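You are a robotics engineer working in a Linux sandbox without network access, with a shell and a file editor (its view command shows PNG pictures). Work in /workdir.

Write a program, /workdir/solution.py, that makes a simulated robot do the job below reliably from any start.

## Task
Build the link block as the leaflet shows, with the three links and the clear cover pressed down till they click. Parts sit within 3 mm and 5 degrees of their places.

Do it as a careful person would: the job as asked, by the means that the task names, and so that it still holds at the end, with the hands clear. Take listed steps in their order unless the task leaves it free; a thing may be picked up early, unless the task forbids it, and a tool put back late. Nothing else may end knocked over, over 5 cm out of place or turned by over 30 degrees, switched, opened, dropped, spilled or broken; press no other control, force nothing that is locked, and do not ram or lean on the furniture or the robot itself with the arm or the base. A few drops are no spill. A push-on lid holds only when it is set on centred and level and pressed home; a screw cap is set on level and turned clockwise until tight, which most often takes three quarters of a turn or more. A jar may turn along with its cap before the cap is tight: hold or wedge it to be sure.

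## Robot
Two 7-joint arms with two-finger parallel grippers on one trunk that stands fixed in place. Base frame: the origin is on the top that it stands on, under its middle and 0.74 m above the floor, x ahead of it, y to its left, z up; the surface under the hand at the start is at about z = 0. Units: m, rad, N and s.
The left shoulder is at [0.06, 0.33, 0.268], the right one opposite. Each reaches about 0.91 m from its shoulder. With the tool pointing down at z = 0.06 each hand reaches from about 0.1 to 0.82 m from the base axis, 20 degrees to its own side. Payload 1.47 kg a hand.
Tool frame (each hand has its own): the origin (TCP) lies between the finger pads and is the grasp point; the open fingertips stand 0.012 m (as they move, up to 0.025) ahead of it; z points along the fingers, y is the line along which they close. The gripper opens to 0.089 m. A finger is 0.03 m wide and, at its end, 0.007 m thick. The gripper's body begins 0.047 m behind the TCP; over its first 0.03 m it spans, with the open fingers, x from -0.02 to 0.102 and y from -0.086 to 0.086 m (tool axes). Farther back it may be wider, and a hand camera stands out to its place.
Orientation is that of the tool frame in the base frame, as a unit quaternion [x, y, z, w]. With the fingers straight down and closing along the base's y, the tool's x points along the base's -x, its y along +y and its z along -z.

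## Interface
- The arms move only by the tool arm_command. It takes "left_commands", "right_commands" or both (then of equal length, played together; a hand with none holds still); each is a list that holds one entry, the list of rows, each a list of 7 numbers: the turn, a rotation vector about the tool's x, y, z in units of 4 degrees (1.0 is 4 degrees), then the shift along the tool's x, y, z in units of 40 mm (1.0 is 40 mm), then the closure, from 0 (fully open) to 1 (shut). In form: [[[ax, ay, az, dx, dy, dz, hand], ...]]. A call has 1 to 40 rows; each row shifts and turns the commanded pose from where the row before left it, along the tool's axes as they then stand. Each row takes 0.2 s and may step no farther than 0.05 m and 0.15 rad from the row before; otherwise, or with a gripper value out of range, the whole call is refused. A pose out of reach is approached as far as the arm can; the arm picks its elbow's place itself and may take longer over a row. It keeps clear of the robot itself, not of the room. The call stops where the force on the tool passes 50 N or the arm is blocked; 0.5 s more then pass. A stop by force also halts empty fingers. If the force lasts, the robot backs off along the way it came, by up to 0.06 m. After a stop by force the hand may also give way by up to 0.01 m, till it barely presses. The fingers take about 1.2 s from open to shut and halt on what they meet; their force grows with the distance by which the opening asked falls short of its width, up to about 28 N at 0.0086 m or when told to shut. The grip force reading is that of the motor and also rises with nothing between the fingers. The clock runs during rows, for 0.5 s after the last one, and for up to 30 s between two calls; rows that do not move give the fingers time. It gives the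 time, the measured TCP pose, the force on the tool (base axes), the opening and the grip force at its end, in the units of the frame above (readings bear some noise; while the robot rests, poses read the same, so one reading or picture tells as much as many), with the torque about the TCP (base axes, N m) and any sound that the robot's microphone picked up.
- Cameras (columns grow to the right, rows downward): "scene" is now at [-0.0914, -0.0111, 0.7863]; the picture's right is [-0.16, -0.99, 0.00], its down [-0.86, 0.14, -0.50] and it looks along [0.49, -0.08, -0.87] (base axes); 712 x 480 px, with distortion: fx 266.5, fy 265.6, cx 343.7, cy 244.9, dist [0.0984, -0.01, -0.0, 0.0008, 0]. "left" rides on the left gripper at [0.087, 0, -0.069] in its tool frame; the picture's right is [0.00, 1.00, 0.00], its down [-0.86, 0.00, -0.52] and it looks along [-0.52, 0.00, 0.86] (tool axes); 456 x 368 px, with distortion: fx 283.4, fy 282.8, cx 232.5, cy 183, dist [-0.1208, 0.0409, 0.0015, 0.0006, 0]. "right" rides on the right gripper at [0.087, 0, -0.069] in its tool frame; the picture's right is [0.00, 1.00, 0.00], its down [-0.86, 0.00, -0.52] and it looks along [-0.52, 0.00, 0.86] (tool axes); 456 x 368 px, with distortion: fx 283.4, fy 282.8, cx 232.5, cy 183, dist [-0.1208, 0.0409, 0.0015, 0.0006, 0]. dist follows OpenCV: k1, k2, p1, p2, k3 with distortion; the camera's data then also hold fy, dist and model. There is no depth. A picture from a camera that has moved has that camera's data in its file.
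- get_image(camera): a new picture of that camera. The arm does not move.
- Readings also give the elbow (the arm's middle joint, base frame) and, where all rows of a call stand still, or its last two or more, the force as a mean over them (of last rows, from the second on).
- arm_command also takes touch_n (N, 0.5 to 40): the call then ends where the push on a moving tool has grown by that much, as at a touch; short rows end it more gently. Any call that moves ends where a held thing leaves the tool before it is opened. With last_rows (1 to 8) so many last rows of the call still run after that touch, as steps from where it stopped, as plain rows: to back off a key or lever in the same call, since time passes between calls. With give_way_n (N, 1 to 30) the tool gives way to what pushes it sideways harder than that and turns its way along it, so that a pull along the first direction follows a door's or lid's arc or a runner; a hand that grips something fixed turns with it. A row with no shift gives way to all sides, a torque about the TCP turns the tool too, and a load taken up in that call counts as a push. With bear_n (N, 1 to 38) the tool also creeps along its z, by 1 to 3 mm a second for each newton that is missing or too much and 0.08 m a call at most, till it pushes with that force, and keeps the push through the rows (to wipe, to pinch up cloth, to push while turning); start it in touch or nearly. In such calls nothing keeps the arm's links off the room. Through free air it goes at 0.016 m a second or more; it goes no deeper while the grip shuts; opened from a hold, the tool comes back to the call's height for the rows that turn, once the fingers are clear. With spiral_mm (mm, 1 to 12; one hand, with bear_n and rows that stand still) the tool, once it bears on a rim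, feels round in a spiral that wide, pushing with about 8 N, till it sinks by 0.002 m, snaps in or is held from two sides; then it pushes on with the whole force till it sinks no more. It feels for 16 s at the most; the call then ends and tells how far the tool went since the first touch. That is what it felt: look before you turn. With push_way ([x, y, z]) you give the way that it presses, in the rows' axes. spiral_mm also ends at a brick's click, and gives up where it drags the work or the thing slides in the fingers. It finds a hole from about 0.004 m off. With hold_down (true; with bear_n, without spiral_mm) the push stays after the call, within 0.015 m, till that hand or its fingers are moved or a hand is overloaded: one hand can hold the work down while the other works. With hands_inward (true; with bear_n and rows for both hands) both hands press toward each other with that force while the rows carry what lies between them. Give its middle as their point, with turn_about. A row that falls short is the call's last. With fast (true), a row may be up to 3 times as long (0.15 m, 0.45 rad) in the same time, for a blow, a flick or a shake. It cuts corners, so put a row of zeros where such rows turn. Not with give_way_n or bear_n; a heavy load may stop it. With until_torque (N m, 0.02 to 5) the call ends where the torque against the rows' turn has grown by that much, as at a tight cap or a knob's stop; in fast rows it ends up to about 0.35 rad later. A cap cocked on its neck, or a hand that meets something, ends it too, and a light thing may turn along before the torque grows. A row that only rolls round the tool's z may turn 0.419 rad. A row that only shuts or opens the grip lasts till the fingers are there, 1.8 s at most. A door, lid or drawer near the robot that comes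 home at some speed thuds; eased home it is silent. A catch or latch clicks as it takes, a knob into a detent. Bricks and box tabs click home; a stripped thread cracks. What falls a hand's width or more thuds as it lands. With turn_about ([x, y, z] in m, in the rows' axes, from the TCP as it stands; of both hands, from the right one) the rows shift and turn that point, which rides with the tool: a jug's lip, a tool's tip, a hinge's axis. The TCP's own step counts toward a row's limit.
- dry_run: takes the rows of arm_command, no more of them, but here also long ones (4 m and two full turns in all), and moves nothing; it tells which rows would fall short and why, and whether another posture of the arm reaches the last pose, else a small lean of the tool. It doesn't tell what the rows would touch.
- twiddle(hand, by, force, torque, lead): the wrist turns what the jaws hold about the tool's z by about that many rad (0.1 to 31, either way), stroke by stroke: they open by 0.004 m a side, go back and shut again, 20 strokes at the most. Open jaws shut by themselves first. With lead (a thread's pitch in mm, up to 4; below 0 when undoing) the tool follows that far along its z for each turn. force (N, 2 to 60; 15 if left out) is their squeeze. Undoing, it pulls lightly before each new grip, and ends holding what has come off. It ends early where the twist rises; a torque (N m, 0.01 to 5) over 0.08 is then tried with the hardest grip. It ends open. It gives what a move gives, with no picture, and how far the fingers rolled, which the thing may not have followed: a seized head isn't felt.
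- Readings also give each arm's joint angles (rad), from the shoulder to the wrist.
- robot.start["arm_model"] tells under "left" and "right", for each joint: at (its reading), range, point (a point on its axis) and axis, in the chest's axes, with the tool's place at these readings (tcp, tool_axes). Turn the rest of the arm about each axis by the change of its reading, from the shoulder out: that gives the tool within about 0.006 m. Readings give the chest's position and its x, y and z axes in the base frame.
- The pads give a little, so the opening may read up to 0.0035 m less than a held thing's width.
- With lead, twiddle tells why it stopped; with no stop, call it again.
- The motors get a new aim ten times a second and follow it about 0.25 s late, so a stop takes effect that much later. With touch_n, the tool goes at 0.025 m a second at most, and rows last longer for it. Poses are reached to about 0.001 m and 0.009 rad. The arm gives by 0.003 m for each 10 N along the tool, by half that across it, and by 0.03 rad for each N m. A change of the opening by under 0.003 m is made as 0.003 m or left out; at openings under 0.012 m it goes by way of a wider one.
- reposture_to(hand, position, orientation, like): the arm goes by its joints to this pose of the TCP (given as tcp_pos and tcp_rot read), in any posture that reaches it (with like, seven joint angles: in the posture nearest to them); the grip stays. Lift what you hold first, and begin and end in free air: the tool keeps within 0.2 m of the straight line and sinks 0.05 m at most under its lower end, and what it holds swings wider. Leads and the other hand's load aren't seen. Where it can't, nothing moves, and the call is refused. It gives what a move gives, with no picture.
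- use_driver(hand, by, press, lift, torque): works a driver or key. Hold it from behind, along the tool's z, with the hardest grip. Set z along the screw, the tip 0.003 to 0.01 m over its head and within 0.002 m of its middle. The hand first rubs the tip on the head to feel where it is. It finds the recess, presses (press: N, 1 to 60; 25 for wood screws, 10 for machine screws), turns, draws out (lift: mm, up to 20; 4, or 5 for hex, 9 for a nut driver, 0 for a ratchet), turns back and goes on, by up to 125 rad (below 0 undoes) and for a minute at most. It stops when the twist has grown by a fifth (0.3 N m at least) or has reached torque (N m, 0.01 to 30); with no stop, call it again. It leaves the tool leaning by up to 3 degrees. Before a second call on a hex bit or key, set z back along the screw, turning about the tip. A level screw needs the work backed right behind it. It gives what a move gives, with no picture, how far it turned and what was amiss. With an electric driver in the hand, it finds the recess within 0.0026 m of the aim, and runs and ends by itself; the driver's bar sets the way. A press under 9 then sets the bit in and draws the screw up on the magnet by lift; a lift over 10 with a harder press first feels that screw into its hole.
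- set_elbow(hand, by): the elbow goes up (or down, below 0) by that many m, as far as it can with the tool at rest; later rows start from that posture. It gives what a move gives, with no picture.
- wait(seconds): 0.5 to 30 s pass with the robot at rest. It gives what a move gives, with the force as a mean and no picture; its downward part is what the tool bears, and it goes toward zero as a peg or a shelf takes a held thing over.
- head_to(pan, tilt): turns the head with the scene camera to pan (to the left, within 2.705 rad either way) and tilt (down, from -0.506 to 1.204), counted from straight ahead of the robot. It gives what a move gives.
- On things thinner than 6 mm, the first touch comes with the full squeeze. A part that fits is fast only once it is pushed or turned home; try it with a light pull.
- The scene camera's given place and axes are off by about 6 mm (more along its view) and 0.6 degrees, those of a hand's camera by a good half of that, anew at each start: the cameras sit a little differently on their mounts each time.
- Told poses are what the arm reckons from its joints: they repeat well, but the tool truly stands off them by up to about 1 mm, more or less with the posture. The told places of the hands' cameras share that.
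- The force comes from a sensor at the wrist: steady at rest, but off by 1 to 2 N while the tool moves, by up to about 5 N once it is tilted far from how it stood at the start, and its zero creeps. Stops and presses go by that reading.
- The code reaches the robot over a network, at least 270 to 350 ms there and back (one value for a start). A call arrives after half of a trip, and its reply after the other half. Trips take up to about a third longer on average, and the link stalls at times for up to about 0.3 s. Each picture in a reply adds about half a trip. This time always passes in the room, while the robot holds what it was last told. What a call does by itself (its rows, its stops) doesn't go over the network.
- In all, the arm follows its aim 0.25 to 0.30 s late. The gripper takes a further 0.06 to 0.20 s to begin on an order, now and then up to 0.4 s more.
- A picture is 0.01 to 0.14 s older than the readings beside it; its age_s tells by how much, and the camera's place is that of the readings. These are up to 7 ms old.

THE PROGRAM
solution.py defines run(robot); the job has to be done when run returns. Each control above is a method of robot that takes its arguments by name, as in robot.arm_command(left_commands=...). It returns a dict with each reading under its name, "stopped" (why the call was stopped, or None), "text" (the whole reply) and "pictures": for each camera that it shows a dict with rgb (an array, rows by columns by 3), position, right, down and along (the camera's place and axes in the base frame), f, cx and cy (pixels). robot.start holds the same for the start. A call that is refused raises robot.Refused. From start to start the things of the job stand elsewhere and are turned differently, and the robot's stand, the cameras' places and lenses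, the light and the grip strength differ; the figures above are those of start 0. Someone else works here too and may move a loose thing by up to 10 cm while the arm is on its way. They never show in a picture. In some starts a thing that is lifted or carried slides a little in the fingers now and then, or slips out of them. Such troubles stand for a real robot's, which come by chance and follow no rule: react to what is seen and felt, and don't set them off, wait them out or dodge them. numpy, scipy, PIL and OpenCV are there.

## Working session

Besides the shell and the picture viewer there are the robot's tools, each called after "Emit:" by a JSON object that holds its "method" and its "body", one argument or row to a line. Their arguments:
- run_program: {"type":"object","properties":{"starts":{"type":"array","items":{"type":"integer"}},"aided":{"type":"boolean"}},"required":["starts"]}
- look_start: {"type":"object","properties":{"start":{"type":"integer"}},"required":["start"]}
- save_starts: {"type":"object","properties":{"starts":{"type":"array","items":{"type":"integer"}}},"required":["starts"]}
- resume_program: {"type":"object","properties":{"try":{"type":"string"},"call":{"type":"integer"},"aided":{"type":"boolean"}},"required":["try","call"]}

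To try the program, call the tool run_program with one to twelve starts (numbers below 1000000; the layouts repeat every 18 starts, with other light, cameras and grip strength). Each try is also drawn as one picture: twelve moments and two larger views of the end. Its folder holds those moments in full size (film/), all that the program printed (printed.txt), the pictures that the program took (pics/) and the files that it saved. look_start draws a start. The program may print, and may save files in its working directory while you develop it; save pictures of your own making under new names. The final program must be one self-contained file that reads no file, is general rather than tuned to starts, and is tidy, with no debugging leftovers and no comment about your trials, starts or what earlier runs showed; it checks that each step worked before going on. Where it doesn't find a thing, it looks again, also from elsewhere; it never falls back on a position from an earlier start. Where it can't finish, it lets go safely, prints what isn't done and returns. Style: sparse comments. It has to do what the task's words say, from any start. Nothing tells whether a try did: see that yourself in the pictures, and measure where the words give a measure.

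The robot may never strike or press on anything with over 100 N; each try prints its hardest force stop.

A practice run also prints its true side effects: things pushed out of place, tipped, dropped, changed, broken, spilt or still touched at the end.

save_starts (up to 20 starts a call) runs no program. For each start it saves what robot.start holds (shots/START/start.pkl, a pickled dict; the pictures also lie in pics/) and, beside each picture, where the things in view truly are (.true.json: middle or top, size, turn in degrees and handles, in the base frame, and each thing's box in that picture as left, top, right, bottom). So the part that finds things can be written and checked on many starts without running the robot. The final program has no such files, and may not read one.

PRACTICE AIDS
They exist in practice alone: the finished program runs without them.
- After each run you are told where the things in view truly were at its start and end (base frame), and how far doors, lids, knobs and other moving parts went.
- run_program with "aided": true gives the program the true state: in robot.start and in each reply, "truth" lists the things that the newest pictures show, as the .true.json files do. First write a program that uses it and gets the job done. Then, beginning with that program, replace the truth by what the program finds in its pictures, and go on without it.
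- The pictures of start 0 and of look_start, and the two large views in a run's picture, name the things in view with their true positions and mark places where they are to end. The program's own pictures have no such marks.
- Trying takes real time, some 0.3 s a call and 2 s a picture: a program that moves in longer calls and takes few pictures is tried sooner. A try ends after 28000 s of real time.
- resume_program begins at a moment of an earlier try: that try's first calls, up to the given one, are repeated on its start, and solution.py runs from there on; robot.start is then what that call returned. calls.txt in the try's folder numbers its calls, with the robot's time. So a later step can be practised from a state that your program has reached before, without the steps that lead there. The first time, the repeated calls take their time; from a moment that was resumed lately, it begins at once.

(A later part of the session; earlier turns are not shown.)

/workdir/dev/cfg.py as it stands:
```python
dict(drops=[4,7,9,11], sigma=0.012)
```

```bash
cd /workdir; sed -n 400,800p dev/p5_job.py
```

```text
                options.append((cost, (arm, part, grip)))
        onward_cost = functools.cache(lambda arm, grip, kind: self.onward_cost(arm, grip, kind, seat))

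        def extra(arm, part, grip):
            tool = part.pose @ grip.pose
            cost = arm.effort([backed(tool, STANDOFF), tool, raised(tool, 0.045)], self.blocks(part), grip.opening)
            return cost if cost == math.inf else cost + onward_cost(arm, grip, part.kind)

        return cheapest(options, extra)

    def drag_way(self, part, seat):
        """The arm and the tool's path that draw the part, with the fingertips on it, to where it can be taken."""
        blocks, start = self.blocks(part), part.pose
        core = apply(start, (0, 0, 0.027) if part.kind is LINK else part.kind.middle)
        outer = max(apply(start, part.kind.corners), key=lambda point: math.dist(point[:2], self.nearest(part).foot))
        faces, tools = part.block[part.block[:, 2] > 0.05], []
        for arm, share, yaw, lean in itertools.product(self.arms, (0, 0.7), range(0, 360, 45), (0, -20, 20, -35, 35)):
            spot = core + share * (outer - core)
            top = spot + UP * (-(faces[:, :3] @ spot + faces[:, 3]) / faces[:, 2]).min()
            tool = pointing_down(top, yaw, lean) @ shift(-0.015 * np.sign(lean), 0, -fingertip(0))
            tools.append((abs(lean) / 25 + 5 * share + 2 * self.tries[arm, yaw], arm, yaw, tool))
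        options = []
        for distance, bearing in itertools.product((0.04, 0.07, 0.11), range(0, 360, 30)):
            way = distance * turn("z", bearing)[:3, 0]
            course = [raised(shift(*way * t) @ start, 0.004) for t in np.linspace(0, 1, 12)]
            rooms = clearance(carried(course, part.kind.filling), blocks, -1.0)
            if rooms.min() > max(-0.008, min(0.0, rooms[0]) - MM) and on_table(core + way):
                part.pose = shift(*way) @ start
                cost = self.choose([part], seat)[0] + 15 * distance + 0.5 * self.tries[bearing]
                part.pose = start
                options += [(cost + extra, (arm, [raised(tool, 0.045), tool, shift(*way) @ tool], yaw, bearing))
                            for extra, arm, yaw, tool in tools]
        return cheapest(options, lambda arm, path, *_: path_cost(arm, path, 0.0, blocks))[1]

    def make_room(self, kind):
        """Moves away the nearest loose part that may be in the fingers' way."""
        wanted = [part for part in self.loose if part.kind is kind]
        rooms = [(clearance(carried([part.pose], kind.filling), np.array([other.block]), -1.0)[0], index)
                 for part in wanted for index, other in enumerate(self.loose) if other.kind is not kind]
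        for room, index in sorted(rooms):
            other = self.loose[index]
            choice = self.choose([other], None)[1] if room < 0.05 else None
            if choice:
                return self.take(*choice)
        raise Trouble(f"no {kind.name} is seen that can be taken")

    # Handling

    def take(self, arm, part, grip):
        """Picks the part up, or first looks at it closely if it is in doubt."""
        if part.doubtful and arm not in part.views:
            return self.examine(arm, part)
        note('take', part.kind.name, arm.name, grip.tag, (part.middle * 1000).round())  # DEV
        self.park(arm.other)
        self.tries[arm, grip] += 1
        tool = part.pose @ grip.pose
        arm.set_width(grip.opening)
        arm.travel(backed(tool, STANDOFF), self.blocks(), [tool, raised(tool, 0.045)])
        part.doubtful = True
        self.check_part(part, part.views.get(arm, []) + [arm.look()])
        self.close_on(arm, part, grip)
        self.loose.remove(part)
        arm.move(raised(arm.aim, 0.045))
        self.withdraw(arm)
        arm.check_hold()
        self.tries[arm, grip] -= 1

    def drag(self, arm, path, yaw, bearing):
        above, tool, end = path
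        self.tries.update([(arm, yaw), bearing])
        note('drag', arm.name, tool[:3, 3] * 1000, end[:3, 3] * 1000, tool[:3, 2].round(2).tolist())  # DEV
        self.park(arm.other)
        arm.set_width(0.0)
        arm.travel(above, self.blocks(), [tool, end])
        self.stale = True
        if arm.feel(4, raised(tool, -0.008)):
            arm.send(line(arm.aim, end @ inverse(tool) @ arm.aim, 0.004), bear_n=4, push_way=(-arm.aim[2, :3]).tolist())
        arm.move(raised(arm.pose, 0.04))

    def close_on(self, arm, part, grip):
        tool = part.pose @ grip.pose
        arm.move(backed(tool, 0.035))
        if arm.feel(7, tool):
            arm.move(backed(arm.aim, 0.04))
            raise Trouble(f"a finger met something beside the {part.kind.name}")
        arm.set_width(0.0)
        note('  grip', 'w %.1f' % (arm.width * 1000), delta(tool, arm.pose, tool), arm.force)  # DEV
        if not -0.0018 < arm.width - grip.width < 0.0022:
            arm.set_width(grip.opening)
            arm.move(backed(arm.aim, 0.04))
            raise Trouble(f"the fingers did not close right on the {part.kind.name}")
        arm.held, arm.grip, arm.misses = Thing(part.kind, pinched(grip, part.pose, arm.pose, part.kind)), grip, 0

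    def let_go(self, arm, room):
        arm.held = None
        arm.set_width(min(arm.grip.width + room, FULL_WIDTH))

    def hand_over(self, giver, seat):
        """Passes the part to the other hand, which takes it from its top; tells whether there was a way."""
        taker, kind = giver.other, giver.held.kind
        giver.misses += 1
        blocks, options = self.blocks(), []
        for grip in partners(kind, giver.grip):
            cost = grip.cost + self.seat_way(taker, grip, kind, seat)[0]
            for x, y, z in itertools.product((0.36, 0.3), (-0.15, 0, 0.15), (0.14, 0.2, 0.3)):
                place = 8 * (0.36 - x) + 2 * abs(y) + 6 * z + 2 * ramp(self.off_base((x, y, z)), 0.08, 0)
                options += [(cost + place + extra, (grip, meeting))
                            for extra, meeting in meetings(giver, giver.held.pose @ grip.pose, (x, y, z))]

        def effort(grip, meeting):
            tool = meeting @ giver.held.pose @ grip.pose
            hands = (giver, meeting, giver.width), (taker, tool, grip.opening)
            if min(clearance(carried([pose], hand_spheres(width)), blocks)[0] for _, pose, width in hands) < 0.03:
                return math.inf
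            return sum(arm.effort([pose, backed(pose, STANDOFF)], blocks, width, False) for arm, pose, width in hands)

        for _ in range(6):
            cost, choice = cheapest(options, effort)
            if not choice:
                break
            options = [option for option in options if option[1] is not choice]
            grip, meeting = choice
            note('meeting', 'cost %.2f' % cost, 'grip', grip.tag, meeting[:3, 3] * 1000, meeting[:3, 2].round(2).tolist())  # DEV
            try:
                giver.travel(meeting, blocks, [backed(meeting, STANDOFF)])
                giver.check_hold()
                (part,) = giver.load()
                tool = part.pose @ grip.pose
                taker.set_width(grip.opening)
                taker.travel(backed(tool, STANDOFF), blocks, [tool])
            except NoWay:
                self.park(taker)
                continue
            slid = [shift(*way * distance) @ part.pose for way in (-UP, giver.pose[:3, 2]) for distance in (0, 0.004, 0.008)]
            score, pose = best_fit(kind, slid[1:], [taker.look()], (1.5, 1.5, 1.5, 1, 1, 1), ())
            note('  offered', delta(part.pose, pose, tool), round(score, 2))  # DEV
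            self.close_on(taker, Thing(kind, pose), grip)
            self.let_go(giver, 0.012)
            giver.move(backed(giver.aim, STANDOFF))
            return True
        return False

    def resting_way(self, arm, held, grip):
        """The cost of setting the part on a free spot, upright if it can be, and the tool's pose there."""
        kind, blocks = held.kind, self.blocks()
        spots = [(*board.pose[:2, 3], 0.018) for board in self.furniture if board.kind is BOARD and kind is COVER]
        spots += [(x, y, 0.0) for x in np.arange(0.22, 0.46, 0.055) for y in np.arange(-0.35, 0.41, 0.05)]
        tilts = [turn("x", 0), turn("x", 90), turn("x", -90)] if kind is COVER else [
            turn("x", 0), turn("y", 90), turn("y", -90), turn("x", 90), turn("x", -90), turn("x", 180)]
        for rank, tilt in enumerate(tilts):
            rest = resting(kind, tilt)
            if (rest @ inverse(held.pose))[2, 2] > (-0.45 if arm.held else -0.55):
                continue
            options = []
            for spot, yaw in itertools.product(spots, range(0, 360, 45)):
                pose = flat(*spot, yaw) @ rest
                room = clearance(carried([raised(pose, 0.016)], kind.filling), blocks, -1.0)[0]
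                if room > 0.0135:
                    tool = pose @ inverse(held.pose)
                    cost = (3 * abs(spot[1] - 0.6 * arm.foot[1]) + 3 * abs(spot[0] - 0.32)
                            + (not spot[2] if kind is COVER else 30 * max(0.0, 0.05 - room)))
                    options.append((cost, ([raised(tool, 0.04), tool, backed(tool, STANDOFF)],)))
            cost, choice = cheapest(options, lambda path: path_cost(arm, path, grip.opening, blocks))
            if choice:
                return cost + 3 * bool(rank), choice[0][1]
        return math.inf, None

    def check_swing(self, arm):
        """Measures how far the cover has swung about its knob between the fingers."""
        knob = apply(arm.held.pose, KNOB.middle)
        starts = [turned(arm.pose, knob, turn("y", angle)) @ arm.held.pose for angle in range(-48, 49, 4)]
        score, pose = best_fit(COVER, starts, [arm.look()], (1, 1, 1, 1.5, 1.5, 1.5), (), support)
        note('  swing', delta(arm.pose @ arm.held.pose, pose, arm.pose), round(score, 2))  # DEV
        if score > 0.4:
            arm.held.pose = inverse(arm.pose) @ pose

    def set_down(self, arm):
        self.park(arm.other)
        swings = arm.held.kind is COVER and arm.grip.width > 0.02
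        for _ in range(1 + swings):
            if swings:
                self.check_swing(arm)
            tool = self.resting_way(arm, arm.held, arm.grip)[1]
            if tool is None:
                raise Trouble(f"there is no free spot for the {arm.held.kind.name}")
            note('set down', arm.name, tool[:3, 3] * 1000, tool[:3, 2].round(2).tolist())  # DEV
            arm.travel(raised(tool, 0.04), self.blocks(), [tool, backed(tool, STANDOFF)])
            arm.check_hold()
        self.tries[arm, arm.grip] += 0.5
        arm.feel(5, raised(tool, -0.006))
        arm.check_hold()
        note('  touch %.1f' % (1000 * (arm.pose[2, 3] - tool[2, 3])))  # DEV
        if arm.held.kind is COVER and arm.pose[2, 3] > tool[2, 3] + 0.004:
            arm.press(6)
            note('  press %.1f' % (1000 * (arm.pose[2, 3] - tool[2, 3])))  # DEV
        self.loose.append(Thing(arm.held.kind, tool @ arm.held.pose))
        self.let_go(arm, 0.016)
        arm.feel(3, tool)
        arm.move(backed(arm.aim, STANDOFF))

    def clicked(self):
        return any("snap" in arm.heard for arm in self.arms)

    def insert(self, arm, seat):
        """Brings the held part to its seat, presses it home and lets go; tells whether it went in."""
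        kind = arm.held.kind
        rim, hover, push = RIM[kind], self.hover(seat), 22 if kind in CLICKING else 14

        def height():
            return (arm.pose @ arm.held.pose)[2, 3] - seat[2, 3]

        def tool(over):
            return raised(self.base.pose @ seat @ inverse(arm.held.pose), over)

        def on_rim():
            return height() > rim - 0.005 and not self.clicked()

        arm.misses += 1
        self.park(arm.other)
        arm.travel(tool(hover), self.blocks(), [tool(0)])
        if DROP(kind, seat): arm.move(raised(shift(*DROP.rng.normal(0, DROP.sigma, 2)) @ arm.aim, 0.01) @ spin(DROP.rng.normal(0, 0.15, 3))); arm.set_width(0.05); arm.width = 0; note('DROPPED')  # DEV
        arm.check_hold()
        self.check_base(arm.look())
        if kind in (LINK, BARRIER) and arm.misses > 1:
            self.check_load(arm)
            self.park(arm.other)
        arm.move(tool(hover - 0.004))
        if not arm.feel(6, tool(rim + 0.006)):
            note('  above', delta(tool(rim + 0.006), arm.pose))  # DEV
            arm.feel(10, tool(rim + 0.003), tool(-0.004))
        arm.check_hold()
        note('  touch %.1f' % (1000 * height()), delta(tool(0), arm.pose), arm.force)  # DEV
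        if height() < rim + 0.012 and (kind in CLICKING or height() > 0.002):
            arm.press(push)
            note('  press %.1f' % (1000 * height()), arm.force, arm.heard)  # DEV
            if on_rim() and (kind is not BARRIER or arm.misses > 2):
                arm.press(10, 1, spiral_mm=4)
                note('  spiral %.1f' % (1000 * height()), delta(tool(0), arm.pose))  # DEV
                arm.press(push)
                note('  press %.1f' % (1000 * height()), arm.force, arm.heard)  # DEV
        if on_rim():
            arm.move(raised(arm.pose, hover - height()))
            return False
        self.let_go(arm, 0.016 if kind is COVER else 0.008)
        above = raised(arm.pose, 0.05)
        arm.move(above, above @ shift(y=0.025))
        return True

    def check_seated(self, arm, kind, seat):
        """Tells whether the part shows in its seat; if not, it counts as loose and gets a closer look."""
        view = arm.look()
        self.check_base(view)
        starts = [raised(self.base.pose @ seat, height) for height in (0, 0.005, 0.01)]
        score, pose = best_fit(kind, starts, [view], (0.3, 0.3, 2, 0, 0, 4 * (kind is TERMINAL)), self.things())
        note('  seated', delta(starts[0], pose, self.base.pose), round(score, 2))  # DEV
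        if score > SURE[kind] and self.in_seat(Thing(kind, pose), seat):
            return True
        self.loose.append(Thing(kind, starts[0]))
        self.examine(arm, self.loose[-1])
        return False

    def press_home(self, arm, kind, seat):
        """Presses on the part's top with the fingertips until it clicks."""
        self.check_base(arm.look())
        part = Thing(kind, self.base.pose @ seat)
        tools = [part.pose @ grip.pose for grip in grips((0, 0, kind.high[2] / MM), -Z, X, 0, (0,))]
        tool = min(tools, key=lambda pose: gap(arm.pose, pose)[1])
        arm.set_width(0.0)
        arm.travel(raised(tool, 0.02), np.array([*self.blocks(), part.block]), [tool])
        if arm.feel(8, raised(tool, -0.006)):
            note('  fingertips', delta(tool, arm.pose))  # DEV
            for newtons in (26, 36):
                if not self.clicked():
                    arm.press(newtons, 8)
                    note('  press', delta(tool, arm.pose), arm.force, arm.heard)  # DEV
        arm.move(raised(arm.pose, 0.05))
        if not self.clicked():
            raise Trouble(f"the {kind.name} did not click")

    def fetch(self, kind, seat):
        """Takes the next step toward holding a part of the kind; any that lies on the base comes first."""
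        wanted = [part for part in self.loose if part.kind is kind]
        for parts in ([part for part in self.loose if self.off_base(part.middle) < 0], wanted):
            goal = seat if all(part.kind is kind for part in parts) else None
            choice = self.choose(parts, goal)[1]
            if choice:
                return self.take(*choice)
            for part in parts:
                if not part.views:
                    return self.examine(self.nearest(part), part)
                choice = self.choose([part], goal, narrow_grips)[1]
                if choice:
                    return self.take(*choice)
                way = self.drag_way(part, goal)
                if way:
                    return self.drag(*way)
        return self.make_room(kind)

    def advance(self, kind, seat):
        """Takes the next step toward filling the seat; tells whether it is filled."""
        arm = self.holder()
        if not arm:
            for part in self.loose:
                if part.kind is kind and kind not in CLICKING and self.in_seat(part, seat):
                    self.loose.remove(part)
                    return True
            self.fetch(kind, seat)
            return False
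        wanted = arm.held.kind is kind and arm.misses < 3
        place = self.seat_way(arm, arm.grip, kind, seat)[1] if wanted else None
        if place is None:
            if not (wanted and self.hand_over(arm, seat)):
                self.set_down(arm)
            return False
        if not self.insert(arm, place):
            return False
        if kind not in CLICKING:
            return self.check_seated(arm, kind, seat)
        if not self.clicked():
            self.press_home(arm, kind, seat)
        return True

    def recover(self):
        for arm in self.arms:
            arm.aim = arm.pose
            with contextlib.suppress(Trouble):
                if arm.held:
                    arm.set_width(0.0)
                    arm.check_hold()
            with contextlib.suppress(Trouble):
                self.withdraw(arm)
        for arm in self.arms:
            with contextlib.suppress(Trouble):
                self.park(arm)
                posture = np.append(arm.parked[:6], arm.joints[6])
                if not arm.held and abs(posture - arm.joints).max() > 0.1 and arm.swing_ok(arm.joints, posture, self.blocks()):
                    arm.repose(posture)

    def fit(self, kind, seat):
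        """Gets one part of a kind into the seat, whatever state things are in."""
        troubles = 0
        for arm in self.arms:
            arm.heard = ""
        for _ in range(50):
            try:
                if self.stale:
                    self.survey()
                if self.advance(kind, seat):
                    return True
            except Trouble as trouble:
                print(f"{kind.name}: {trouble}")
                note('TROUBLE', trouble)  # DEV
                self.recover()
                if kind in CLICKING and self.clicked() and not self.holder():
                    return True
                troubles += 1
                self.stale |= troubles % 3 == 0 or not isinstance(trouble, NoWay)
                if troubles > 9:
                    break
        return False

    def put_away(self, arm):
        """Leaves what the hand still holds on a free spot, or else on whatever is under it."""
        with contextlib.suppress(Trouble):
            self.set_down(arm)
        if arm.held:
            arm.feel(5, raised(arm.pose, -arm.pose[2, 3]))
            self.let_go(arm, 0.016)
            arm.move(backed(arm.aim, STANDOFF))

    def run(self):
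        for arm in self.arms:
            with contextlib.suppress(Trouble):
                arm.move(raised(arm.aim, max(0.01, 0.33 - arm.aim[2, 3])))
        self.fitted = STEPS[:CFG.get('fitted', 0)]  # DEV
        for kind, seat in STEPS[len(self.fitted):]:
            if not self.fit(kind, seat):
                break
            self.fitted.append((kind, seat))
        for arm in self.arms:
            with contextlib.suppress(Trouble):
                if arm.held:
                    self.put_away(arm)
                self.park(arm)
        missing = [kind.name for kind, _ in STEPS[len(self.fitted):]]
        print("Not fitted: " + ", ".join(missing) if missing else "The link block is built.")


def run(robot):
    robot = Logged(robot)  # DEV
    Job(robot).run()
```

```bash
cd /workdir; echo "dict()" > dev/cfg.py; cat /tmp/t.py; ls runs | tr '\n' ' '; cat dev/fake.py; cat dev/mc2.py
```

```text
exec(open('/workdir/dev/rp.py').read().split("if __name__")[0])
np.set_printoptions(precision=2)
for d in sorted(glob.glob('/workdir/runs/0*')):
    if not os.path.exists(d+'/replies.pkl') or d.split('/')[-1]<'015': continue
    N=open(d+'/notes.txt').read().split('\n'); kind=None; L=[]
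    for l in N:
        if ' take ' in l: kind=l.split()[2]
        m=re.match(r'(\d+)/\d+ +(press|touch) (\S+) ',l)
        if m and kind==sys.argv[1] and m.group(2)=='press': L.append((int(m.group(1)),float(m.group(3))))
    if not L: continue
    C=calls(d.split('/')[-1])
    for n,h in L:
        a='left' if 'left_commands' in C[n][1] else 'right'
        k=next(i for i in range(n,0,-1) if C[i][0]=='get_image'); k=next(i for i in range(k,n) if a+'_commands' in C[i][1] and 'touch_n' in C[i][1])
        r0,r1=C[k][2],C[n][2]; Rm=Rotation.from_quat(r1[a+'_tcp_rot']).as_matrix()
        F=np.subtract(r1[a+'_ft_force'],r0[a+'_ft_force'])@Rm; T=np.subtract(r1[a+'_ft_torque'],r0[a+'_ft_torque'])@Rm
        print(d[-12:],n,a,'h',h,'F',F,'T',T,'x %.0f'%(1000*(0.08*F[0]-T[1])/F[2]))
002_start1 003_start0 004_start0 005_start0 006_start5 007_start18 007_start21 008_start12 009_start12 010_start12 011_start12 012_start12 013_start19 013_start20 013_start22 013_start24 013_start25 013_start27 013_start28 013_start29 013_start33 013_start34 014_start36 014_start39 014_start41 014_start48 015_start55 015_start56 015_start58 015_start60 015_start61 015_start63 015_start64 015_start65 015_start67 015_start68 016_start0 017_start56 017_start58 017_start63 017_start64 017_start67 017_start74 018_start75 018_start82 018_start85 018_start86 019_start900 019_start905 019_start912 020_start82 021_start901 021_start902 021_start903 021_start906 import os,sys,json,glob,time,pickle
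os.makedirs('/workdir/tmp/fake',exist_ok=True); os.chdir('/workdir/tmp/fake')
exec(compile(open('/workdir/solution.py').read(),'/workdir/solution.py','exec'))
KINDS={'link block base':BASE,'black parts board':BOARD,'large fork terminal':TERMINAL,'copper link':LINK,'blue barrier':BARRIER,'clear cover':COVER,'link block leaflet':LEAFLET}
def layout(s):
    if os.path.exists('/workdir/dev/layouts.pkl'): return pickle.load(open('/workdir/dev/layouts.pkl','rb'))[s]
def make():
    out={}
    for s in range(18):
        T=[]
        for f in sorted(glob.glob(f'/workdir/shots/{s}/pics/*.true.json')):
            j=json.load(open(f)); T+=j if isinstance(j,list) else j.get('things',j)
        for f in glob.glob('/workdir/runs/007*/data.pkl')+glob.glob('/workdir/runs/013*/data.pkl'):
            if int(f.split('start')[1].split('/')[0])%18==s: T+=pickle.load(open(f,'rb'))['truth']
        U=[]
        for t in T:
            if 'centre' in t and not any(t['name']==u['name'] and np.linalg.norm(np.subtract(t['centre'],u['centre']))<0.005 for u in U): U.append(t)
        out[s]=U
    pickle.dump(out,open('/workdir/dev/layouts.pkl','wb'))
def things_of(s,rng=None):
    out=[]
    for t in layout(s):
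        if t['name'] not in KINDS: continue
        k=KINDS[t['name']]; tilt=t.get('tilt',0); yaw=t['yaw']
        if rng is not None and k in (TERMINAL,) : yaw=rng.uniform(0,360)
        R=np.eye(4) if tilt<10 else turn('y',tilt) if k is LINK else turn('x',tilt)
        out.append(Thing(k,flat(*t['centre'],yaw)@R@shift(*-k.middle)))
    return out
class Fake:
    class Refused(Exception): pass
    def __init__(s,n):
        s.start=pickle.load(open(f'/workdir/shots/{n}/start.pkl','rb')); s.t=0; s.grip=0
        s.A={h:Arm(s,h) for h in('left','right')}; s.swings=0; s.bad=[]
        for a in s.A.values(): a.pose=a.aim=a.chain(a.joints)[0][0]
        s.start.update(s.reply())
    def reply(s):
        r=dict(stopped=None,text='',time_s=s.t)
        for h,a in s.A.items():
            P=a.chain(a.joints)[0][0]
            r.update({h+'_tcp_pos':P[:3,3].tolist(),h+'_tcp_rot':Rotation.from_matrix(P[:3,:3]).as_quat().tolist(),h+'_joint angles':a.joints.tolist(),h+'_gripper_width':a.width,h+'_ft_force':[0,0,0],h+'_ft_torque':[0,0,0]})
        return r
    def arm_command(s,left_commands=None,right_commands=None,**kw):
        a=s.A['left' if left_commands else 'right']
        for row in (left_commands or right_commands)[0]:
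            assert np.linalg.norm(row[3:6])*0.04<=0.05 and np.radians(np.linalg.norm(row[:3])*4)<=0.15
            a.aim=a.aim@shift(*np.array(row[3:6])*0.04)@spin(np.radians(np.array(row[:3])*4))
            j,ok=a.solve(a.aim,a.joints,8); a.joints=j[0]
            if not ok[0] or a.slack(a.joints)<0: s.bad.append((_STATE['n'],a.name,a.joints.round(2).tolist()))
            a.width=s.grip if row[6]==1 else FULL_WIDTH*(1-row[6]); s.t+=0.2
        s.t+=0.9
        r=s.reply()
        if 'bear_n' in kw: r['heard']='snap'
        if 'touch_n' in kw and getattr(s,'touch',0): r['stopped']='touch'
        return r
    def reposture_to(s,hand,position,orientation,like):
        a=s.A[hand]; a.aim=shift(*position); a.aim[:3,:3]=Rotation.from_quat(orientation).as_matrix()
        s.t+=2+abs(a.joints-like).max(); a.joints=a.solve(a.aim,like,8)[0][0]; s.swings+=1
        return s.reply()
class FakeJob(Job):
    def survey(s):
        s.stale=False
        if s.base: return
        s.calibrated=True
        s.base=[t for t in s.T if t.kind is BASE][0]; s.furniture=[t for t in s.T if t.kind in(BOARD,LEAFLET)]; s.loose=[t for t in s.T if t.kind in RESTS]
        for t in s.loose: t.doubtful=t.kind is COVER
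        for arm in s.arms[::-1]:
            s.park(arm.other); n=len(s.look_around(arm,s.base.middle,0.13,heading(s.base.pose[:3,1])))
            if n<3: print('   few base views',arm.name,n)
    def check_part(s,*a): pass
    check_base=check_swing=check_part
    def check_seated(s,*a): return True
    def drag(s,arm,path,*a):
        p=min(s.loose,key=lambda t:np.linalg.norm(t.middle[:2]-path[1][:2,3])); s.used.append('drag'); s.fake.grip=0; s.fake.touch=True
        Job.drag(s,arm,path,*a); s.fake.touch=False; p.pose=path[2]@inverse(path[1])@p.pose
    def close_on(s,arm,part,grip):
        s.fake.grip=grip.width; s.used.append(f'{part.kind.name[0]}{arm.name[0].upper()}:{grip.tag}'); Job.close_on(s,arm,part,grip)
    def fit(s,kind,seat):
        if not any(t.kind is kind for t in s.loose) and s.base: s.used.append('-'); return True
        return Job.fit(s,kind,seat)
import builtins
def print(*a,**k):
    if 'file' in k or not str(a[0]).startswith(('The link','Not fitted')): builtins.print(*a,**k)
import types
Arm.look=lambda s:types.SimpleNamespace(pose=s.pose@CAMERA_MOUNT,arm=s)
def HOOK(*a): return bool(os.environ.get("HOOK"))
def refine(*a,**k): pass
def support(*a,**k): return (1,1)
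def identify(part,*a): return 2,part.pose
def quality(*a,**k): return 1
def best_fit(kind,starts,*a,**k): return (0 if k else 1),starts[2]
def go(n,seed=None):
    global _NOTES
    _NOTES=open(f'notes{n}.txt','w'); _STATE['n']=0
    f=Fake(n); j=FakeJob(Logged(f)); j.fake=f; j.T=things_of(n,None if seed is None else np.random.default_rng(seed+n)); j.used=[]
    t=time.time(); j.run()
    print(n,'cpu %.0f sim %.0f swings %d'%(time.time()-t,f.t,f.swings),'OK' if len(j.fitted)==12 else 'FAILED',' '.join(u for u in j.used if not re.match(r'[tlb].:T',u))[:150],f.bad[:2],flush=True)
if __name__=='__main__':
    if not os.path.exists('/workdir/dev/layouts.pkl'): make()
    ns=eval(sys.argv[2]) if len(sys.argv)>2 else range(18)
    for n in list(ns)[int(sys.argv[1])::2]: go(n,int(sys.argv[3]) if len(sys.argv)>3 else None)
# Monte Carlo of parts that rest on or beside the base
exec(open('/workdir/dev/mc.py').read().rsplit('if __name__',1)[0])
D=pickle.load(open('/workdir/dev/drops.pkl','rb'))
def scene(seed,kinds):
    rng=np.random.default_rng(seed); DD=[d for d in D if d[0] in kinds]
    while True:
        n=int(rng.integers(18)); k,Q=DD[rng.integers(len(DD))]; kind=STEPS[k][0]; T=things_of(n)
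        base=[t for t in T if t.kind is BASE][0]; furn=[t for t in T if t.kind in(BOARD,LEAFLET)]
        if rng.random()<.5: base.pose=base.pose@turn('z',180)
        p=base.pose@Q
        if clearance(carried([p],kind.filling),np.array([b for t in furn for b in t.blocks]),-1)[0]>-0.002: break
    f=Fake(n); j=FakeJob(Logged(f)); j.fake=f; j.T=T; j.used=[]; j.stale=False; j.base=base; j.furniture=furn
    later={s[0] for s in STEPS[k+1:]}; j.loose=[t for t in T if t.kind in later]; j.fitted=STEPS[:k]
    for t in j.loose: t.doubtful=False
    j.loose.append(Thing(kind,p,False))
    return j,k,f'{seed} L{n} k{k} {kind.name} mid {(apply(Q,kind.middle)*1000).round().astype(int).tolist()} up {Q[2,:3].round(1).tolist()}'
if __name__=='__main__':
    for seed in list(eval(sys.argv[2]))[int(sys.argv[1])::2]:
        _NOTES=open(f'notes_mc{sys.argv[1]}.txt','w')
        j,k,d=scene(seed,eval(sys.argv[3])); t=time.time()
        for a in j.arms: a.move(raised(a.aim,0.05)); j.park(a)
        j.make_room0=j.make_room
        def mr(kind,j=j):
            j.used.append('room')
            if j.used.count('room')>2: raise KeyboardInterrupt
            return j.make_room0(kind)
        j.make_room=mr
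        try: ok=j.fit(*STEPS[k])
        except KeyboardInterrupt: ok=False
        print('OK  ' if ok else 'FAIL',d,'cpu %.0f'%(time.time()-t),' '.join(j.used)[:100],j.fake.bad[:1] or '',flush=True)
```

```bash
cd /workdir; sed -i "s|if not os.path.exists(d+'/replies.pkl')|if not os.path.exists(d+'/notes.txt') or not os.path.exists(d+'/replies.pkl')|" /tmp/t.py; timeout 500 python /tmp/t.py barrier 2>&1 | tail -60; cat dev/mc.py | head -40
```

```text
/017_start63 225 right h 19.5 F [ -6.56  -0.11 -11.41] T [-0.04  0.03  0.  ] x 49
/017_start63 227 right h 15.0 F [ -8.71   0.2  -13.86] T [-0.01  0.03  0.01] x 52
/017_start63 235 right h 15.5 F [ -8.38  -0.09 -10.37] T [-0.04 -0.17 -0.  ] x 48
/017_start63 237 right h 13.6 F [ -7.72   0.21 -12.78] T [-0.02  0.07  0.01] x 54
/017_start63 346 right h 7.1 F [ -7.55  -0.11 -15.28] T [-0.04 -0.13  0.02] x 31
/017_start67 382 right h 20.6 F [  6.83   0.15 -11.34] T [ 0.01 -0.08 -0.02] x -55
/017_start67 384 right h 17.1 F [  8.95   0.26 -10.46] T [ 0.02  0.11 -0.02] x -58
/017_start67 391 right h 17.2 F [  7.35  -0.75 -12.42] T [-0.01 -0.1   0.01] x -56
/017_start67 393 right h 16.6 F [  6.4   -0.18 -10.39] T [-0.02  0.03  0.03] x -47
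/017_start67 583 left h 0.4 F [-3.25 -0.79 -4.2 ] T [ 0.05 -0.1  -0.01] x 39
/018_start75 332 right h 1.8 F [ -6.8    1.9  -14.85] T [-0.04 -0.13  0.14] x 28
/018_start85 267 right h 2.9 F [  7.42   0.74 -11.94] T [ 0.06  0.02 -0.08] x -48
/018_start86 274 right h 2.1 F [ -4.8   -1.42 -15.6 ] T [ 0.1  -0.13  0.02] x 16
021_start901 683 left h 15.4 F [  4.67   0.52 -14.61] T [-0.07  0.24 -0.02] x -9
021_start901 696 left h 16.6 F [  5.65   1.11 -14.8 ] T [-0.05  0.31 -0.02] x -9
021_start901 743 left h 17.8 F [  1.66   0.08 -12.61] T [ 0.01 -0.38 -0.01] x -41
021_start901 751 left h 14.9 F [  1.74  -0.27 -13.2 ] T [-0.1  -0.34  0.01] x -36
021_start901 759 left h 12.7 F [  1.75  -0.31 -13.79] T [-0.06 -0.31 -0.03] x -33
021_start901 761 left h 9.1 F [  1.28  -0.47 -14.7 ] T [ 0.03 -0.42  0.  ] x -35
021_start901 874 left h 15.9 F [  5.35   1.09 -14.98] T [-0.1   0.16 -0.04] x -18
021_start901 882 left h 21.2 F [  3.39  -0.81 -14.1 ] T [ 0.02  0.33 -0.02] x 4
021_start901 890 left h 20.9 F [  2.59  -0.51 -13.81] T [-0.05  0.14 -0.01] x -5
021_start901 892 left h 18.8 F [  0.83  -1.51 -14.41] T [-0.06  0.21 -0.01] x 10
021_start903 595 right h 13.7 F [  1.05   0.53 -13.92] T [-0.19 -0.33 -0.03] x -30
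021_start903 607 right h 15.5 F [ -2.07   1.51 -13.28] T [-0.04  0.31  0.02] x 36
021_start906 343 right h 15.0 F [  0.2   -0.83 -13.68] T [-0.02  0.15  0.01] x 10
021_start906 354 right h 3.0 F [  1.33  -1.38 -14.76] T [ 0.05 -0.17  0.05] x -19
exec(open('/workdir/dev/fake.py').read().rsplit('if __name__',1)[0])
def print(*a,**k):
    if 'file' in k or k.get('flush'): builtins.print(*a,**k)
TILTS={TERMINAL:[('y',90),('y',90),('x',90),('x',180)],LINK:[('y',90),('y',90),('y',90),('x',180),('x',90)],BARRIER:[('y',90)],COVER:[('x',90),('x',90),('x',0),('y',90),('x',146),('y',164)]}
def scene(seed,kinds):
    rng=np.random.default_rng(seed); n=int(rng.integers(18)); k=int(rng.choice(kinds)); kind=STEPS[k][0]
    f=Fake(n); j=FakeJob(Logged(f)); j.fake=f; j.T=T=things_of(n); j.used=[]; j.stale=False
    j.base=[t for t in T if t.kind is BASE][0]; j.furniture=[t for t in T if t.kind in(BOARD,LEAFLET)]
    later={s[0] for s in STEPS[k+1:]}; j.loose=[t for t in T if t.kind in later]; j.fitted=STEPS[:k]
    for t in j.loose: t.doubtful=False
    homes=[t.middle for t in T if t.kind is kind]
    while True:
        h=homes[rng.integers(len(homes))]; u=max(0,rng.uniform(-1,1)); c=h+(j.base.middle-h)*u+rng.normal(0,0.04,3)
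        tilt=TILTS[kind][rng.integers(len(TILTS[kind]))]; yaw=rng.uniform(0,360); z=0
        for b in j.furniture:
            if b.kind is BOARD and (abs(apply(inverse(b.pose),c)[:2])<BOARD.high[:2]).all(): z=0.018
        p=flat(c[0],c[1],z,yaw)@resting(kind,turn(*tilt)); sp=carried([raised(p,0.0025)],kind.filling)
        if clearance(sp,j.blocks(),-1)[0]>0 and j.arms[0].trunk_room(sp)[0]>-0.012 and c[0]>0.07: break
    j.loose.append(Thing(kind,p,False))
    return j,k,f'{seed} L{n} {kind.name} {tilt} at {(c[:2]*1000).round().tolist()} z{z} yaw {yaw:.0f} room {1000*clearance(sp,j.blocks(j.loose[-1])[[i for i,t in enumerate([t for t in j.things(j.loose[-1]) if t.kind is not PILLAR]) if not (z and t.kind is BOARD)]],-1)[0]:.0f} foot {1000*j.arms[0].trunk_room(sp)[0]:.0f}'
if __name__=='__main__':
    for seed in list(eval(sys.argv[2]))[int(sys.argv[1])::2]:
        _NOTES=open(f'notes_mc{sys.argv[1]}.txt','w')
        j,k,d=scene(seed,eval(sys.argv[3])); t=time.time()
        for a in j.arms: a.move(raised(a.aim,0.05)); j.park(a)
        j.make_room0=j.make_room
        def mr(kind,j=j):
            j.used.append('room')
            if j.used.count('room')>2: raise KeyboardInterrupt
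            return j.make_room0(kind)
        j.make_room=mr
        try: ok=j.fit(*STEPS[k])
        except KeyboardInterrupt: ok=False
        print('OK  ' if ok else 'FAIL',d,'cpu %.0f'%(time.time()-t),' '.join(j.used)[:100],j.fake.bad[:1] or '',flush=True)
```

```bash
cd /workdir; for d in runs/015* runs/017* runs/018* runs/021*; do awk -v d=$d '/ take /{k=$3} /touch|press|spiral|load|meeting/{ if (k=="barrier") printf "%s ", $2 " " $3 ";" } END{print "  <-" d}' $d/notes.txt; done
```

```text
  <-runs/015_start55
  <-runs/015_start56
  <-runs/015_start58
  <-runs/015_start60
  <-runs/015_start61
  <-runs/015_start63
  <-runs/015_start64
  <-runs/015_start65
  <-runs/015_start67
  <-runs/015_start68
touch 0.2; meeting cost; touch 1.5;   <-runs/017_start56
touch -0.3; touch -0.2;   <-runs/017_start58
touch 19.8; press 19.5; spiral 15.1; press 15.0; touch 15.5; press 15.5; spiral 13.5; press 13.6; touch 9.6; meeting cost; touch -4.2; touch 7.3; press 7.1;   <-runs/017_start63
touch -0.1; touch -0.1;   <-runs/017_start64
touch -0.2; touch 20.9; press 20.6; spiral 16.8; press 17.1; touch 27.0; press 17.2; spiral 16.8; press 16.6; meeting cost; meeting cost; meeting cost; meeting cost; touch 14.9; press 0.4;   <-runs/017_start67
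touch -0.2; touch 0.1;   <-runs/017_start74
load (-0.1; touch 2.0; press 1.8; load (-0.6; touch 0.3;   <-runs/018_start75
load (1.0; touch 0.7; load (0.2; touch 0.7;   <-runs/018_start82
load (0.8; touch 1.8; load (2.2; touch 18.2; press 2.9;   <-runs/018_start85
load (0.7; touch 0.6; load (-0.9; touch 17.9; press 2.1;   <-runs/018_start86
meeting cost; touch 15.5; press 15.4; load (0.7; touch 16.7; press 16.6; load (-0.0; touch 1.4; meeting cost; touch 21.0; press 17.8; touch 18.0; press 14.9; touch 15.3; press 12.7; spiral 10.3; press 9.1; touch -0.1; meeting cost; meeting cost; touch 16.2; press 15.9; touch 21.6; press 21.2; touch 21.7; press 20.9; spiral 19.4; press 18.8; touch 4.7; meeting cost; touch 0.5;   <-runs/021_start901
touch -0.1;   <-runs/021_start902
touch -0.2; touch 2.8; touch 14.1; press 13.7; load (-1.3; touch 16.1; press 15.5; load (-0.2; touch 0.1;   <-runs/021_start903
touch 15.7; press 15.0; load (2.6; touch 2.9; press 3.0; meeting cost; touch -0.2;   <-runs/021_start906
```

```bash
cd /workdir; grep -n "barrier" runs/021_start901/notes.txt | head -3; awk '/take barrier/{p=1} p' runs/021_start901/notes.txt | cut -c1-170 | head -120
```

```text
121:401/1023 take barrier right T4+ [ 237. -498.   41.]
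124:408/1037 TROUBLE the barrier has left the fingers
127:432/1099 take barrier right T4+/15 [ 241. -408.   41.]
401/1023 take barrier right T4+ [ 237. -498.   41.]
404/1030   part (0.6 0.3 0.0|0.0 0.0 0.9) 1.39
407/1036   grip w 4.0 (-0.6 -0.4 -0.2|0.1 -0.2 -0.1) [-0.5  0.4  0.7]
408/1037 TROUBLE the barrier has left the fingers
432/1099   base (0.2 0.4 0.0|0.0 0.0 -0.1) 0.66
432/1099 survey [('b?', np.float64(1.67), [249.0, -519.0, 20.0], 90), ('b', np.float64(1.44), [241.0, -408.0, 41.0], 0), ('c?', np.float64(1.61), [356.0, -494.0, 62.0], 9
432/1099 take barrier right T4+/15 [ 241. -408.   41.]
435/1122   part (0.6 0.3 0.0|0.0 0.0 -0.1) 1.58
438/1128   grip w 4.0 (-0.6 -0.0 -0.7|0.1 -0.1 0.1) [0.  0.2 0.2]
443/1140 DROPPED
443/1140 TROUBLE the barrier has left the fingers
467/1200   base (0.1 -0.1 0.0|0.0 0.0 0.0) 0.65
467/1200 survey [('b', np.float64(1.76), [249.0, -519.0, 20.0], 90), ('b', np.float64(1.32), [118.0, -82.0, -2.0], 85), ('c?', np.float64(1.49), [356.0, -493.0, 62.0], 90
473/1231   examined barrier 3 1.67 ('(-0.1 0.4 0.0|-0.0 0.0 -0.1)', [249.0, -519.0, 20.0], [-1.0, 0.0, 0.0])
473/1231 drag right [ 249.  -518.8   46.7] [ 209.  -518.8   46.7] [0.0, -0.0, -1.0]
502/1302   base (0.0 -0.3 0.0|0.0 0.0 0.1) 0.65
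502/1302 survey [('b?', np.float64(1.74), [234.0, -523.0, 20.0], 90), ('b?', np.float64(1.35), [122.0, -85.0, 2.0], 90), ('c?', np.float64(1.39), [355.0, -494.0, 61.0], 9
508/1331   examined barrier 3 1.43 ('(53.2 6.4 0.0|0.0 0.0 90.1)', [122.0, -82.0, 2.0], [-1.0, 0.0, 0.0])
508/1331 take barrier right S68-/15 [122. -82.   2.]
511/1343   part (0.3 -0.2 -1.5|1.7 1.1 -0.0) 1.44
514/1350   grip w 68.0 (0.0 0.5 -0.3|0.2 -0.1 -0.1) [-0.3  0.8  0.5]
515/1351 TROUBLE the right hand did not get where it should: stopped in row 2 (right hand): the held thing left the tool; the commanded pose is now the measured one
540/1411   base (-0.2 0.5 0.0|0.0 0.0 -0.1) 0.65
540/1411 survey [('b', np.float64(1.72), [234.0, -523.0, 20.0], 90), ('b', np.float64(1.31), [129.0, -97.0, 2.0], 90), ('c?', np.float64(1.65), [355.0, -493.0, 62.0], 90)
540/1411 take barrier right S68+/15 [129. -97.   2.]
543/1437   part (1.7 -0.4 0.0|0.0 -0.0 -0.5) 1.25
546/1444   grip w 22.8 (-3.5 1.6 -9.2|0.3 -0.7 0.2) [-0.5  2.7 27. ]
549/1449 TROUBLE the fingers did not close right on the barrier
574/1510   base (0.2 -0.4 0.0|0.0 0.0 0.2) 0.66
574/1510 survey [('b', np.float64(1.77), [234.0, -523.0, 20.0], 90), ('b?', np.float64(1.2), [147.0, -99.0, 5.0], 83), ('c?', np.float64(1.45), [356.0, -493.0, 62.0], 90)
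581/1543   examined barrier 3 1.51 ('(50.8 4.5 1.5|-7.1 -5.8 91.5)', [145.0, -99.0, 2.0], [-1.0, 0.0, 0.0])
581/1543 take barrier left S68- [145. -99.   2.]
584/1557   part (0.2 0.1 -0.9|0.7 0.9 -0.0) 1.55
587/1564   grip w 0.0 (-4.7 -2.0 -8.3|0.6 -0.8 0.1) [0.1 0.3 0.2]
589/1567 TROUBLE the fingers did not close right on the barrier
615/1632   base (-0.0 -0.2 0.0|0.0 0.0 0.1) 0.67
615/1632 survey [('b', np.float64(1.75), [234.0, -523.0, 20.0], 90), ('b?', np.float64(1.19), [145.0, -109.0, 6.0], 85), ('c?', np.float64(1.49), [356.0, -493.0, 62.0], 9
621/1662   examined barrier 3 1.68 ('(0.0 0.4 0.0|-0.0 -0.0 0.0)', [234.0, -523.0, 20.0], [-1.0, 0.0, 0.0])
621/1662 drag right [ 234.4 -522.7   46.7] [ 199.7 -542.7   46.7] [0.0, 0.0, -1.0]
651/1737   base (-0.0 0.5 0.0|0.0 0.0 -0.2) 0.65
651/1737 survey [('b?', np.float64(1.66), [221.0, -543.0, 20.0], 90), ('b?', np.float64(1.34), [140.0, -113.0, 2.0], 90), ('c?', np.float64(1.63), [355.0, -493.0, 62.0], 
657/1767   examined barrier 3 1.68 ('(0.1 0.1 0.0|0.0 0.0 0.3)', [221.0, -542.0, 20.0], [-1.0, 0.0, 0.0])
657/1767 take barrier right S68+/-15 [ 221. -542.   20.]
660/1777   part (-0.0 0.0 0.3|-0.5 0.3 -0.0) 1.74
663/1783   grip w 68.0 (0.1 -0.5 -0.2|-0.2 0.0 0.1) [-0.7  0.9  0. ]
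664/1784 meeting cost 1.82 grip T4+ [360.   0. 140.] [0.0, 0.79, -0.61]
668/1798   offered (-0.6 1.2 -1.5|-0.8 -0.1 -0.0) 1.45
671/1804   grip w 4.0 (-0.3 0.5 0.2|-0.0 -0.2 0.1) [-0.5 -1.4 -0.1]
679/1823   base (0.7 0.9 0.0|0.0 0.0 0.1) 0.75
681/1829   above (-0.0 0.0 -0.5|-0.1 -0.1 0.1)
682/1830   touch 15.5 (0.1 -0.9 15.5|0.0 0.4 -0.5) [-0.3  1.   0.8]
683/1833   press 15.4 [-2.9  4.5 13.9] 
687/1836   base (-0.0 -0.2 0.0|0.0 0.0 0.0) 0.73
688/1836 REFUSED [-0.5, -0.48, -0.22, 2.22, -0.11, 1.4, 0.89] [-0.32, -1.6, 0.13, 2.97, 0.57, 1.68, 1.79]
691/1846   base (-1.4 -1.8 0.0|0.0 0.0 0.0) 0.6
691/1846   load (0.7 0.1 -1.5|0.0 0.1 0.0) 1.48 20
694/1855   above (0.5 0.1 -0.9|-0.0 0.0 0.0)
695/1857   touch 16.7 (-0.3 -0.4 16.7|-0.0 0.0 0.0) [-0.2  1.   0.2]
696/1859   press 16.6 [-3.6  5.2 14.1] 
700/1863   base (0.1 0.3 0.0|0.0 0.0 -0.0) 0.73
701/1863 REFUSED [-0.22, -0.54, -0.44, 2.22, -0.22, 1.42, 1.45] [-0.32, -1.6, 0.13, 2.97, 0.57, 1.68, 1.79]
704/1874   base (-1.3 -2.1 0.0|0.0 0.0 0.0) 0.62
704/1874   load (-0.0 0.0 -0.6|0.0 0.1 -0.0) 1.48 20
707/1883   above (-0.2 0.7 -0.3|0.2 0.2 0.0)
708/1885   touch 1.4 (0.2 -0.8 1.4|0.1 0.2 0.0) [-0.2  0.6  0.8]
711/1888   base (-0.3 -0.1 0.0|0.0 0.0 -0.1) 0.68
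711/1888   seated (-0.1 0.0 -1.2|0.0 0.0 0.0) 1.15
719/1913   examined barrier 3 1.49 ('(53.7 8.6 0.0|0.0 0.0 90.1)', [142.0, -111.0, 2.0], [-1.0, 0.0, 0.0])
719/1913 take barrier right S68- [ 142. -111.    2.]
722/1925   part (0.1 -0.0 -0.5|0.5 0.5 -0.2) 1.52
725/1931   grip w 68.0 (-0.4 0.2 -0.1|0.2 0.1 -0.1) [-0.6  1.4  0.4]
726/1932 meeting cost 1.80 grip T4- [360.   0. 140.] [0.0, 0.71, -0.71]
731/1943   offered (-0.6 -0.8 -0.5|-0.0 -0.0 0.0) 1.59
734/1949   grip w 4.0 (-0.1 0.4 -0.1|-0.4 0.0 -0.0) [ 0.   0.4 -0.3]
739/1958   base (-0.2 0.3 0.0|0.0 0.0 -0.0) 0.67
741/1964   above (-1.3 0.9 0.3|-0.2 0.1 0.1)
742/1966   touch 21.0 (0.2 -1.4 21.0|0.3 0.0 -0.1) [-0.7  0.1 -1. ]
743/1968   press 17.8 [ 1.2 -1.  11.8] 
747/1971   base (0.2 0.0 0.0|0.0 0.0 -0.0) 0.68
749/1979   above (-0.2 -0.2 0.0|-0.1 0.1 0.0)
750/1981   touch 18.0 (-0.8 -0.6 18.0|-0.1 0.2 -0.1) [ 0.4  0.5 -1.2]
751/1983   press 14.9 [ 1.7 -0.6 12.2] 
755/1986   base (-0.1 -0.4 0.0|0.0 0.0 -0.0) 0.69
757/1994   above (-0.1 -0.7 -0.5|-0.1 0.2 0.1)
758/1996   touch 15.3 (-0.6 -0.6 15.3|-0.0 -0.1 -0.4) [ 0.1  0.2 -0.6]
759/1998   press 12.7 [ 1.1 -0.3 12.3] 
760/2015   spiral 10.3 (4.6 -7.0 10.3|0.0 -0.2 0.3)
761/2017   press 9.1 [ 0.9  0.1 13.2] 
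765/2021   base (0.2 0.1 0.0|0.0 0.0 0.1) 0.67
765/2021   seated (0.5 -0.1 -0.9|0.0 0.0 0.0) 0.76
767/2027 TROUBLE the left hand did not get where it should: None
769/2028 REFUSED [-0.29, -0.52, -0.38, 2.22, -0.19, 1.41, -2.16] [-0.69, -0.48, -0.08, 2.23, -0.04, 1.39, -2.16]
770/2029 TROUBLE the left hand did not get where it should: None
772/2031 TROUBLE the left hand did not get where it should: None
794/2081   base (-0.4 -1.1 0.0|0.0 0.0 -0.0) 0.64
794/2081 survey [('b', np.float64(1.46), [222.0, -172.0, 56.0], 16), ('c?', np.float64(1.56), [356.0, -494.0, 62.0], 90)]
800/2112   examined barrier 3 1.38 ('(0.5 0.1 1.2|0.4 -0.3 -0.1)', [222.0, -172.0, 57.0], [0.03, 0.27, 0.96])
800/2112 take barrier right S68-n[-9, 0, 66] [ 222. -172.   57.]
803/2134   part (-0.1 0.2 -0.6|0.1 0.1 0.0) 1.31
806/2140   grip w 68.0 (-0.5 0.3 0.3|-0.3 -0.0 -0.1) [-1.3 -0.2  1.3]
807/2141 set down right [ 332.7 -252.7   79.6] [-0.5, 0.5, -0.71]
809/2148   touch -0.1
818/2171   examined barrier 3 1.37 ('(52.6 -52.3 2.4|89.3 -89.9 -127.4)', [356.0, -276.0, 3.0], [-1.0, 0.01, 0.01])
818/2171 take barrier right S68+ [ 356. -276.    3.]
821/2179   part (-0.0 -0.1 0.1|-0.6 -0.8 0.0) 1.5
824/2186   grip w 68.0 (0.3 -0.0 -0.4|0.1 -0.2 -0.0) [-1.   1.   1.3]
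825/2187 meeting cost 1.82 grip T4- [360.   0. 140.] [0.0, 0.71, -0.71]
826/2190 TROUBLE the right hand did not get where it should: stopped in row 7 (right hand): the held thing left the tool; the commanded pose is now the measured one
851/2252   base (0.2 -0.2 0.0|0.0 0.0 0.0) 0.67
851/2252 survey [('b', np.float64(1.5), [366.0, -186.0, 2.0], 90), ('c?', np.float64(1.5), [356.0, -493.0, 62.0], 90)]
851/2252 take barrier right S68+ [ 366. -186.    2.]
854/2274   part (-0.8 -0.3 0.0|0.0 -0.0 -0.1) 1.5
857/2280   grip w 68.0 (0.2 0.2 0.1|0.0 0.0 0.3) [-0.4  0.4  0.4]
858/2281 meeting cost 2.22 grip T4+ [360. 150. 140.] [0.0, 0.71, -0.71]
862/2292   offered (-0.5 1.5 -0.6|-0.9 0.0 -0.6) 1.44
865/2297   grip w 4.0 (-0.2 -0.6 0.5|-0.3 0.0 0.5) [-0.3  0.5 -0.8]
870/2313   base (0.4 1.1 0.0|0.0 0.0 0.1) 0.68
872/2319   above (0.2 0.5 0.1|-0.1 0.0 0.1)
873/2321   touch 16.2 (0.2 -0.8 16.2|0.3 -0.1 0.1) [ 0.2  0.8 -0.4]
874/2323   press 15.9 [-2.6  4.9 13.9] 
```

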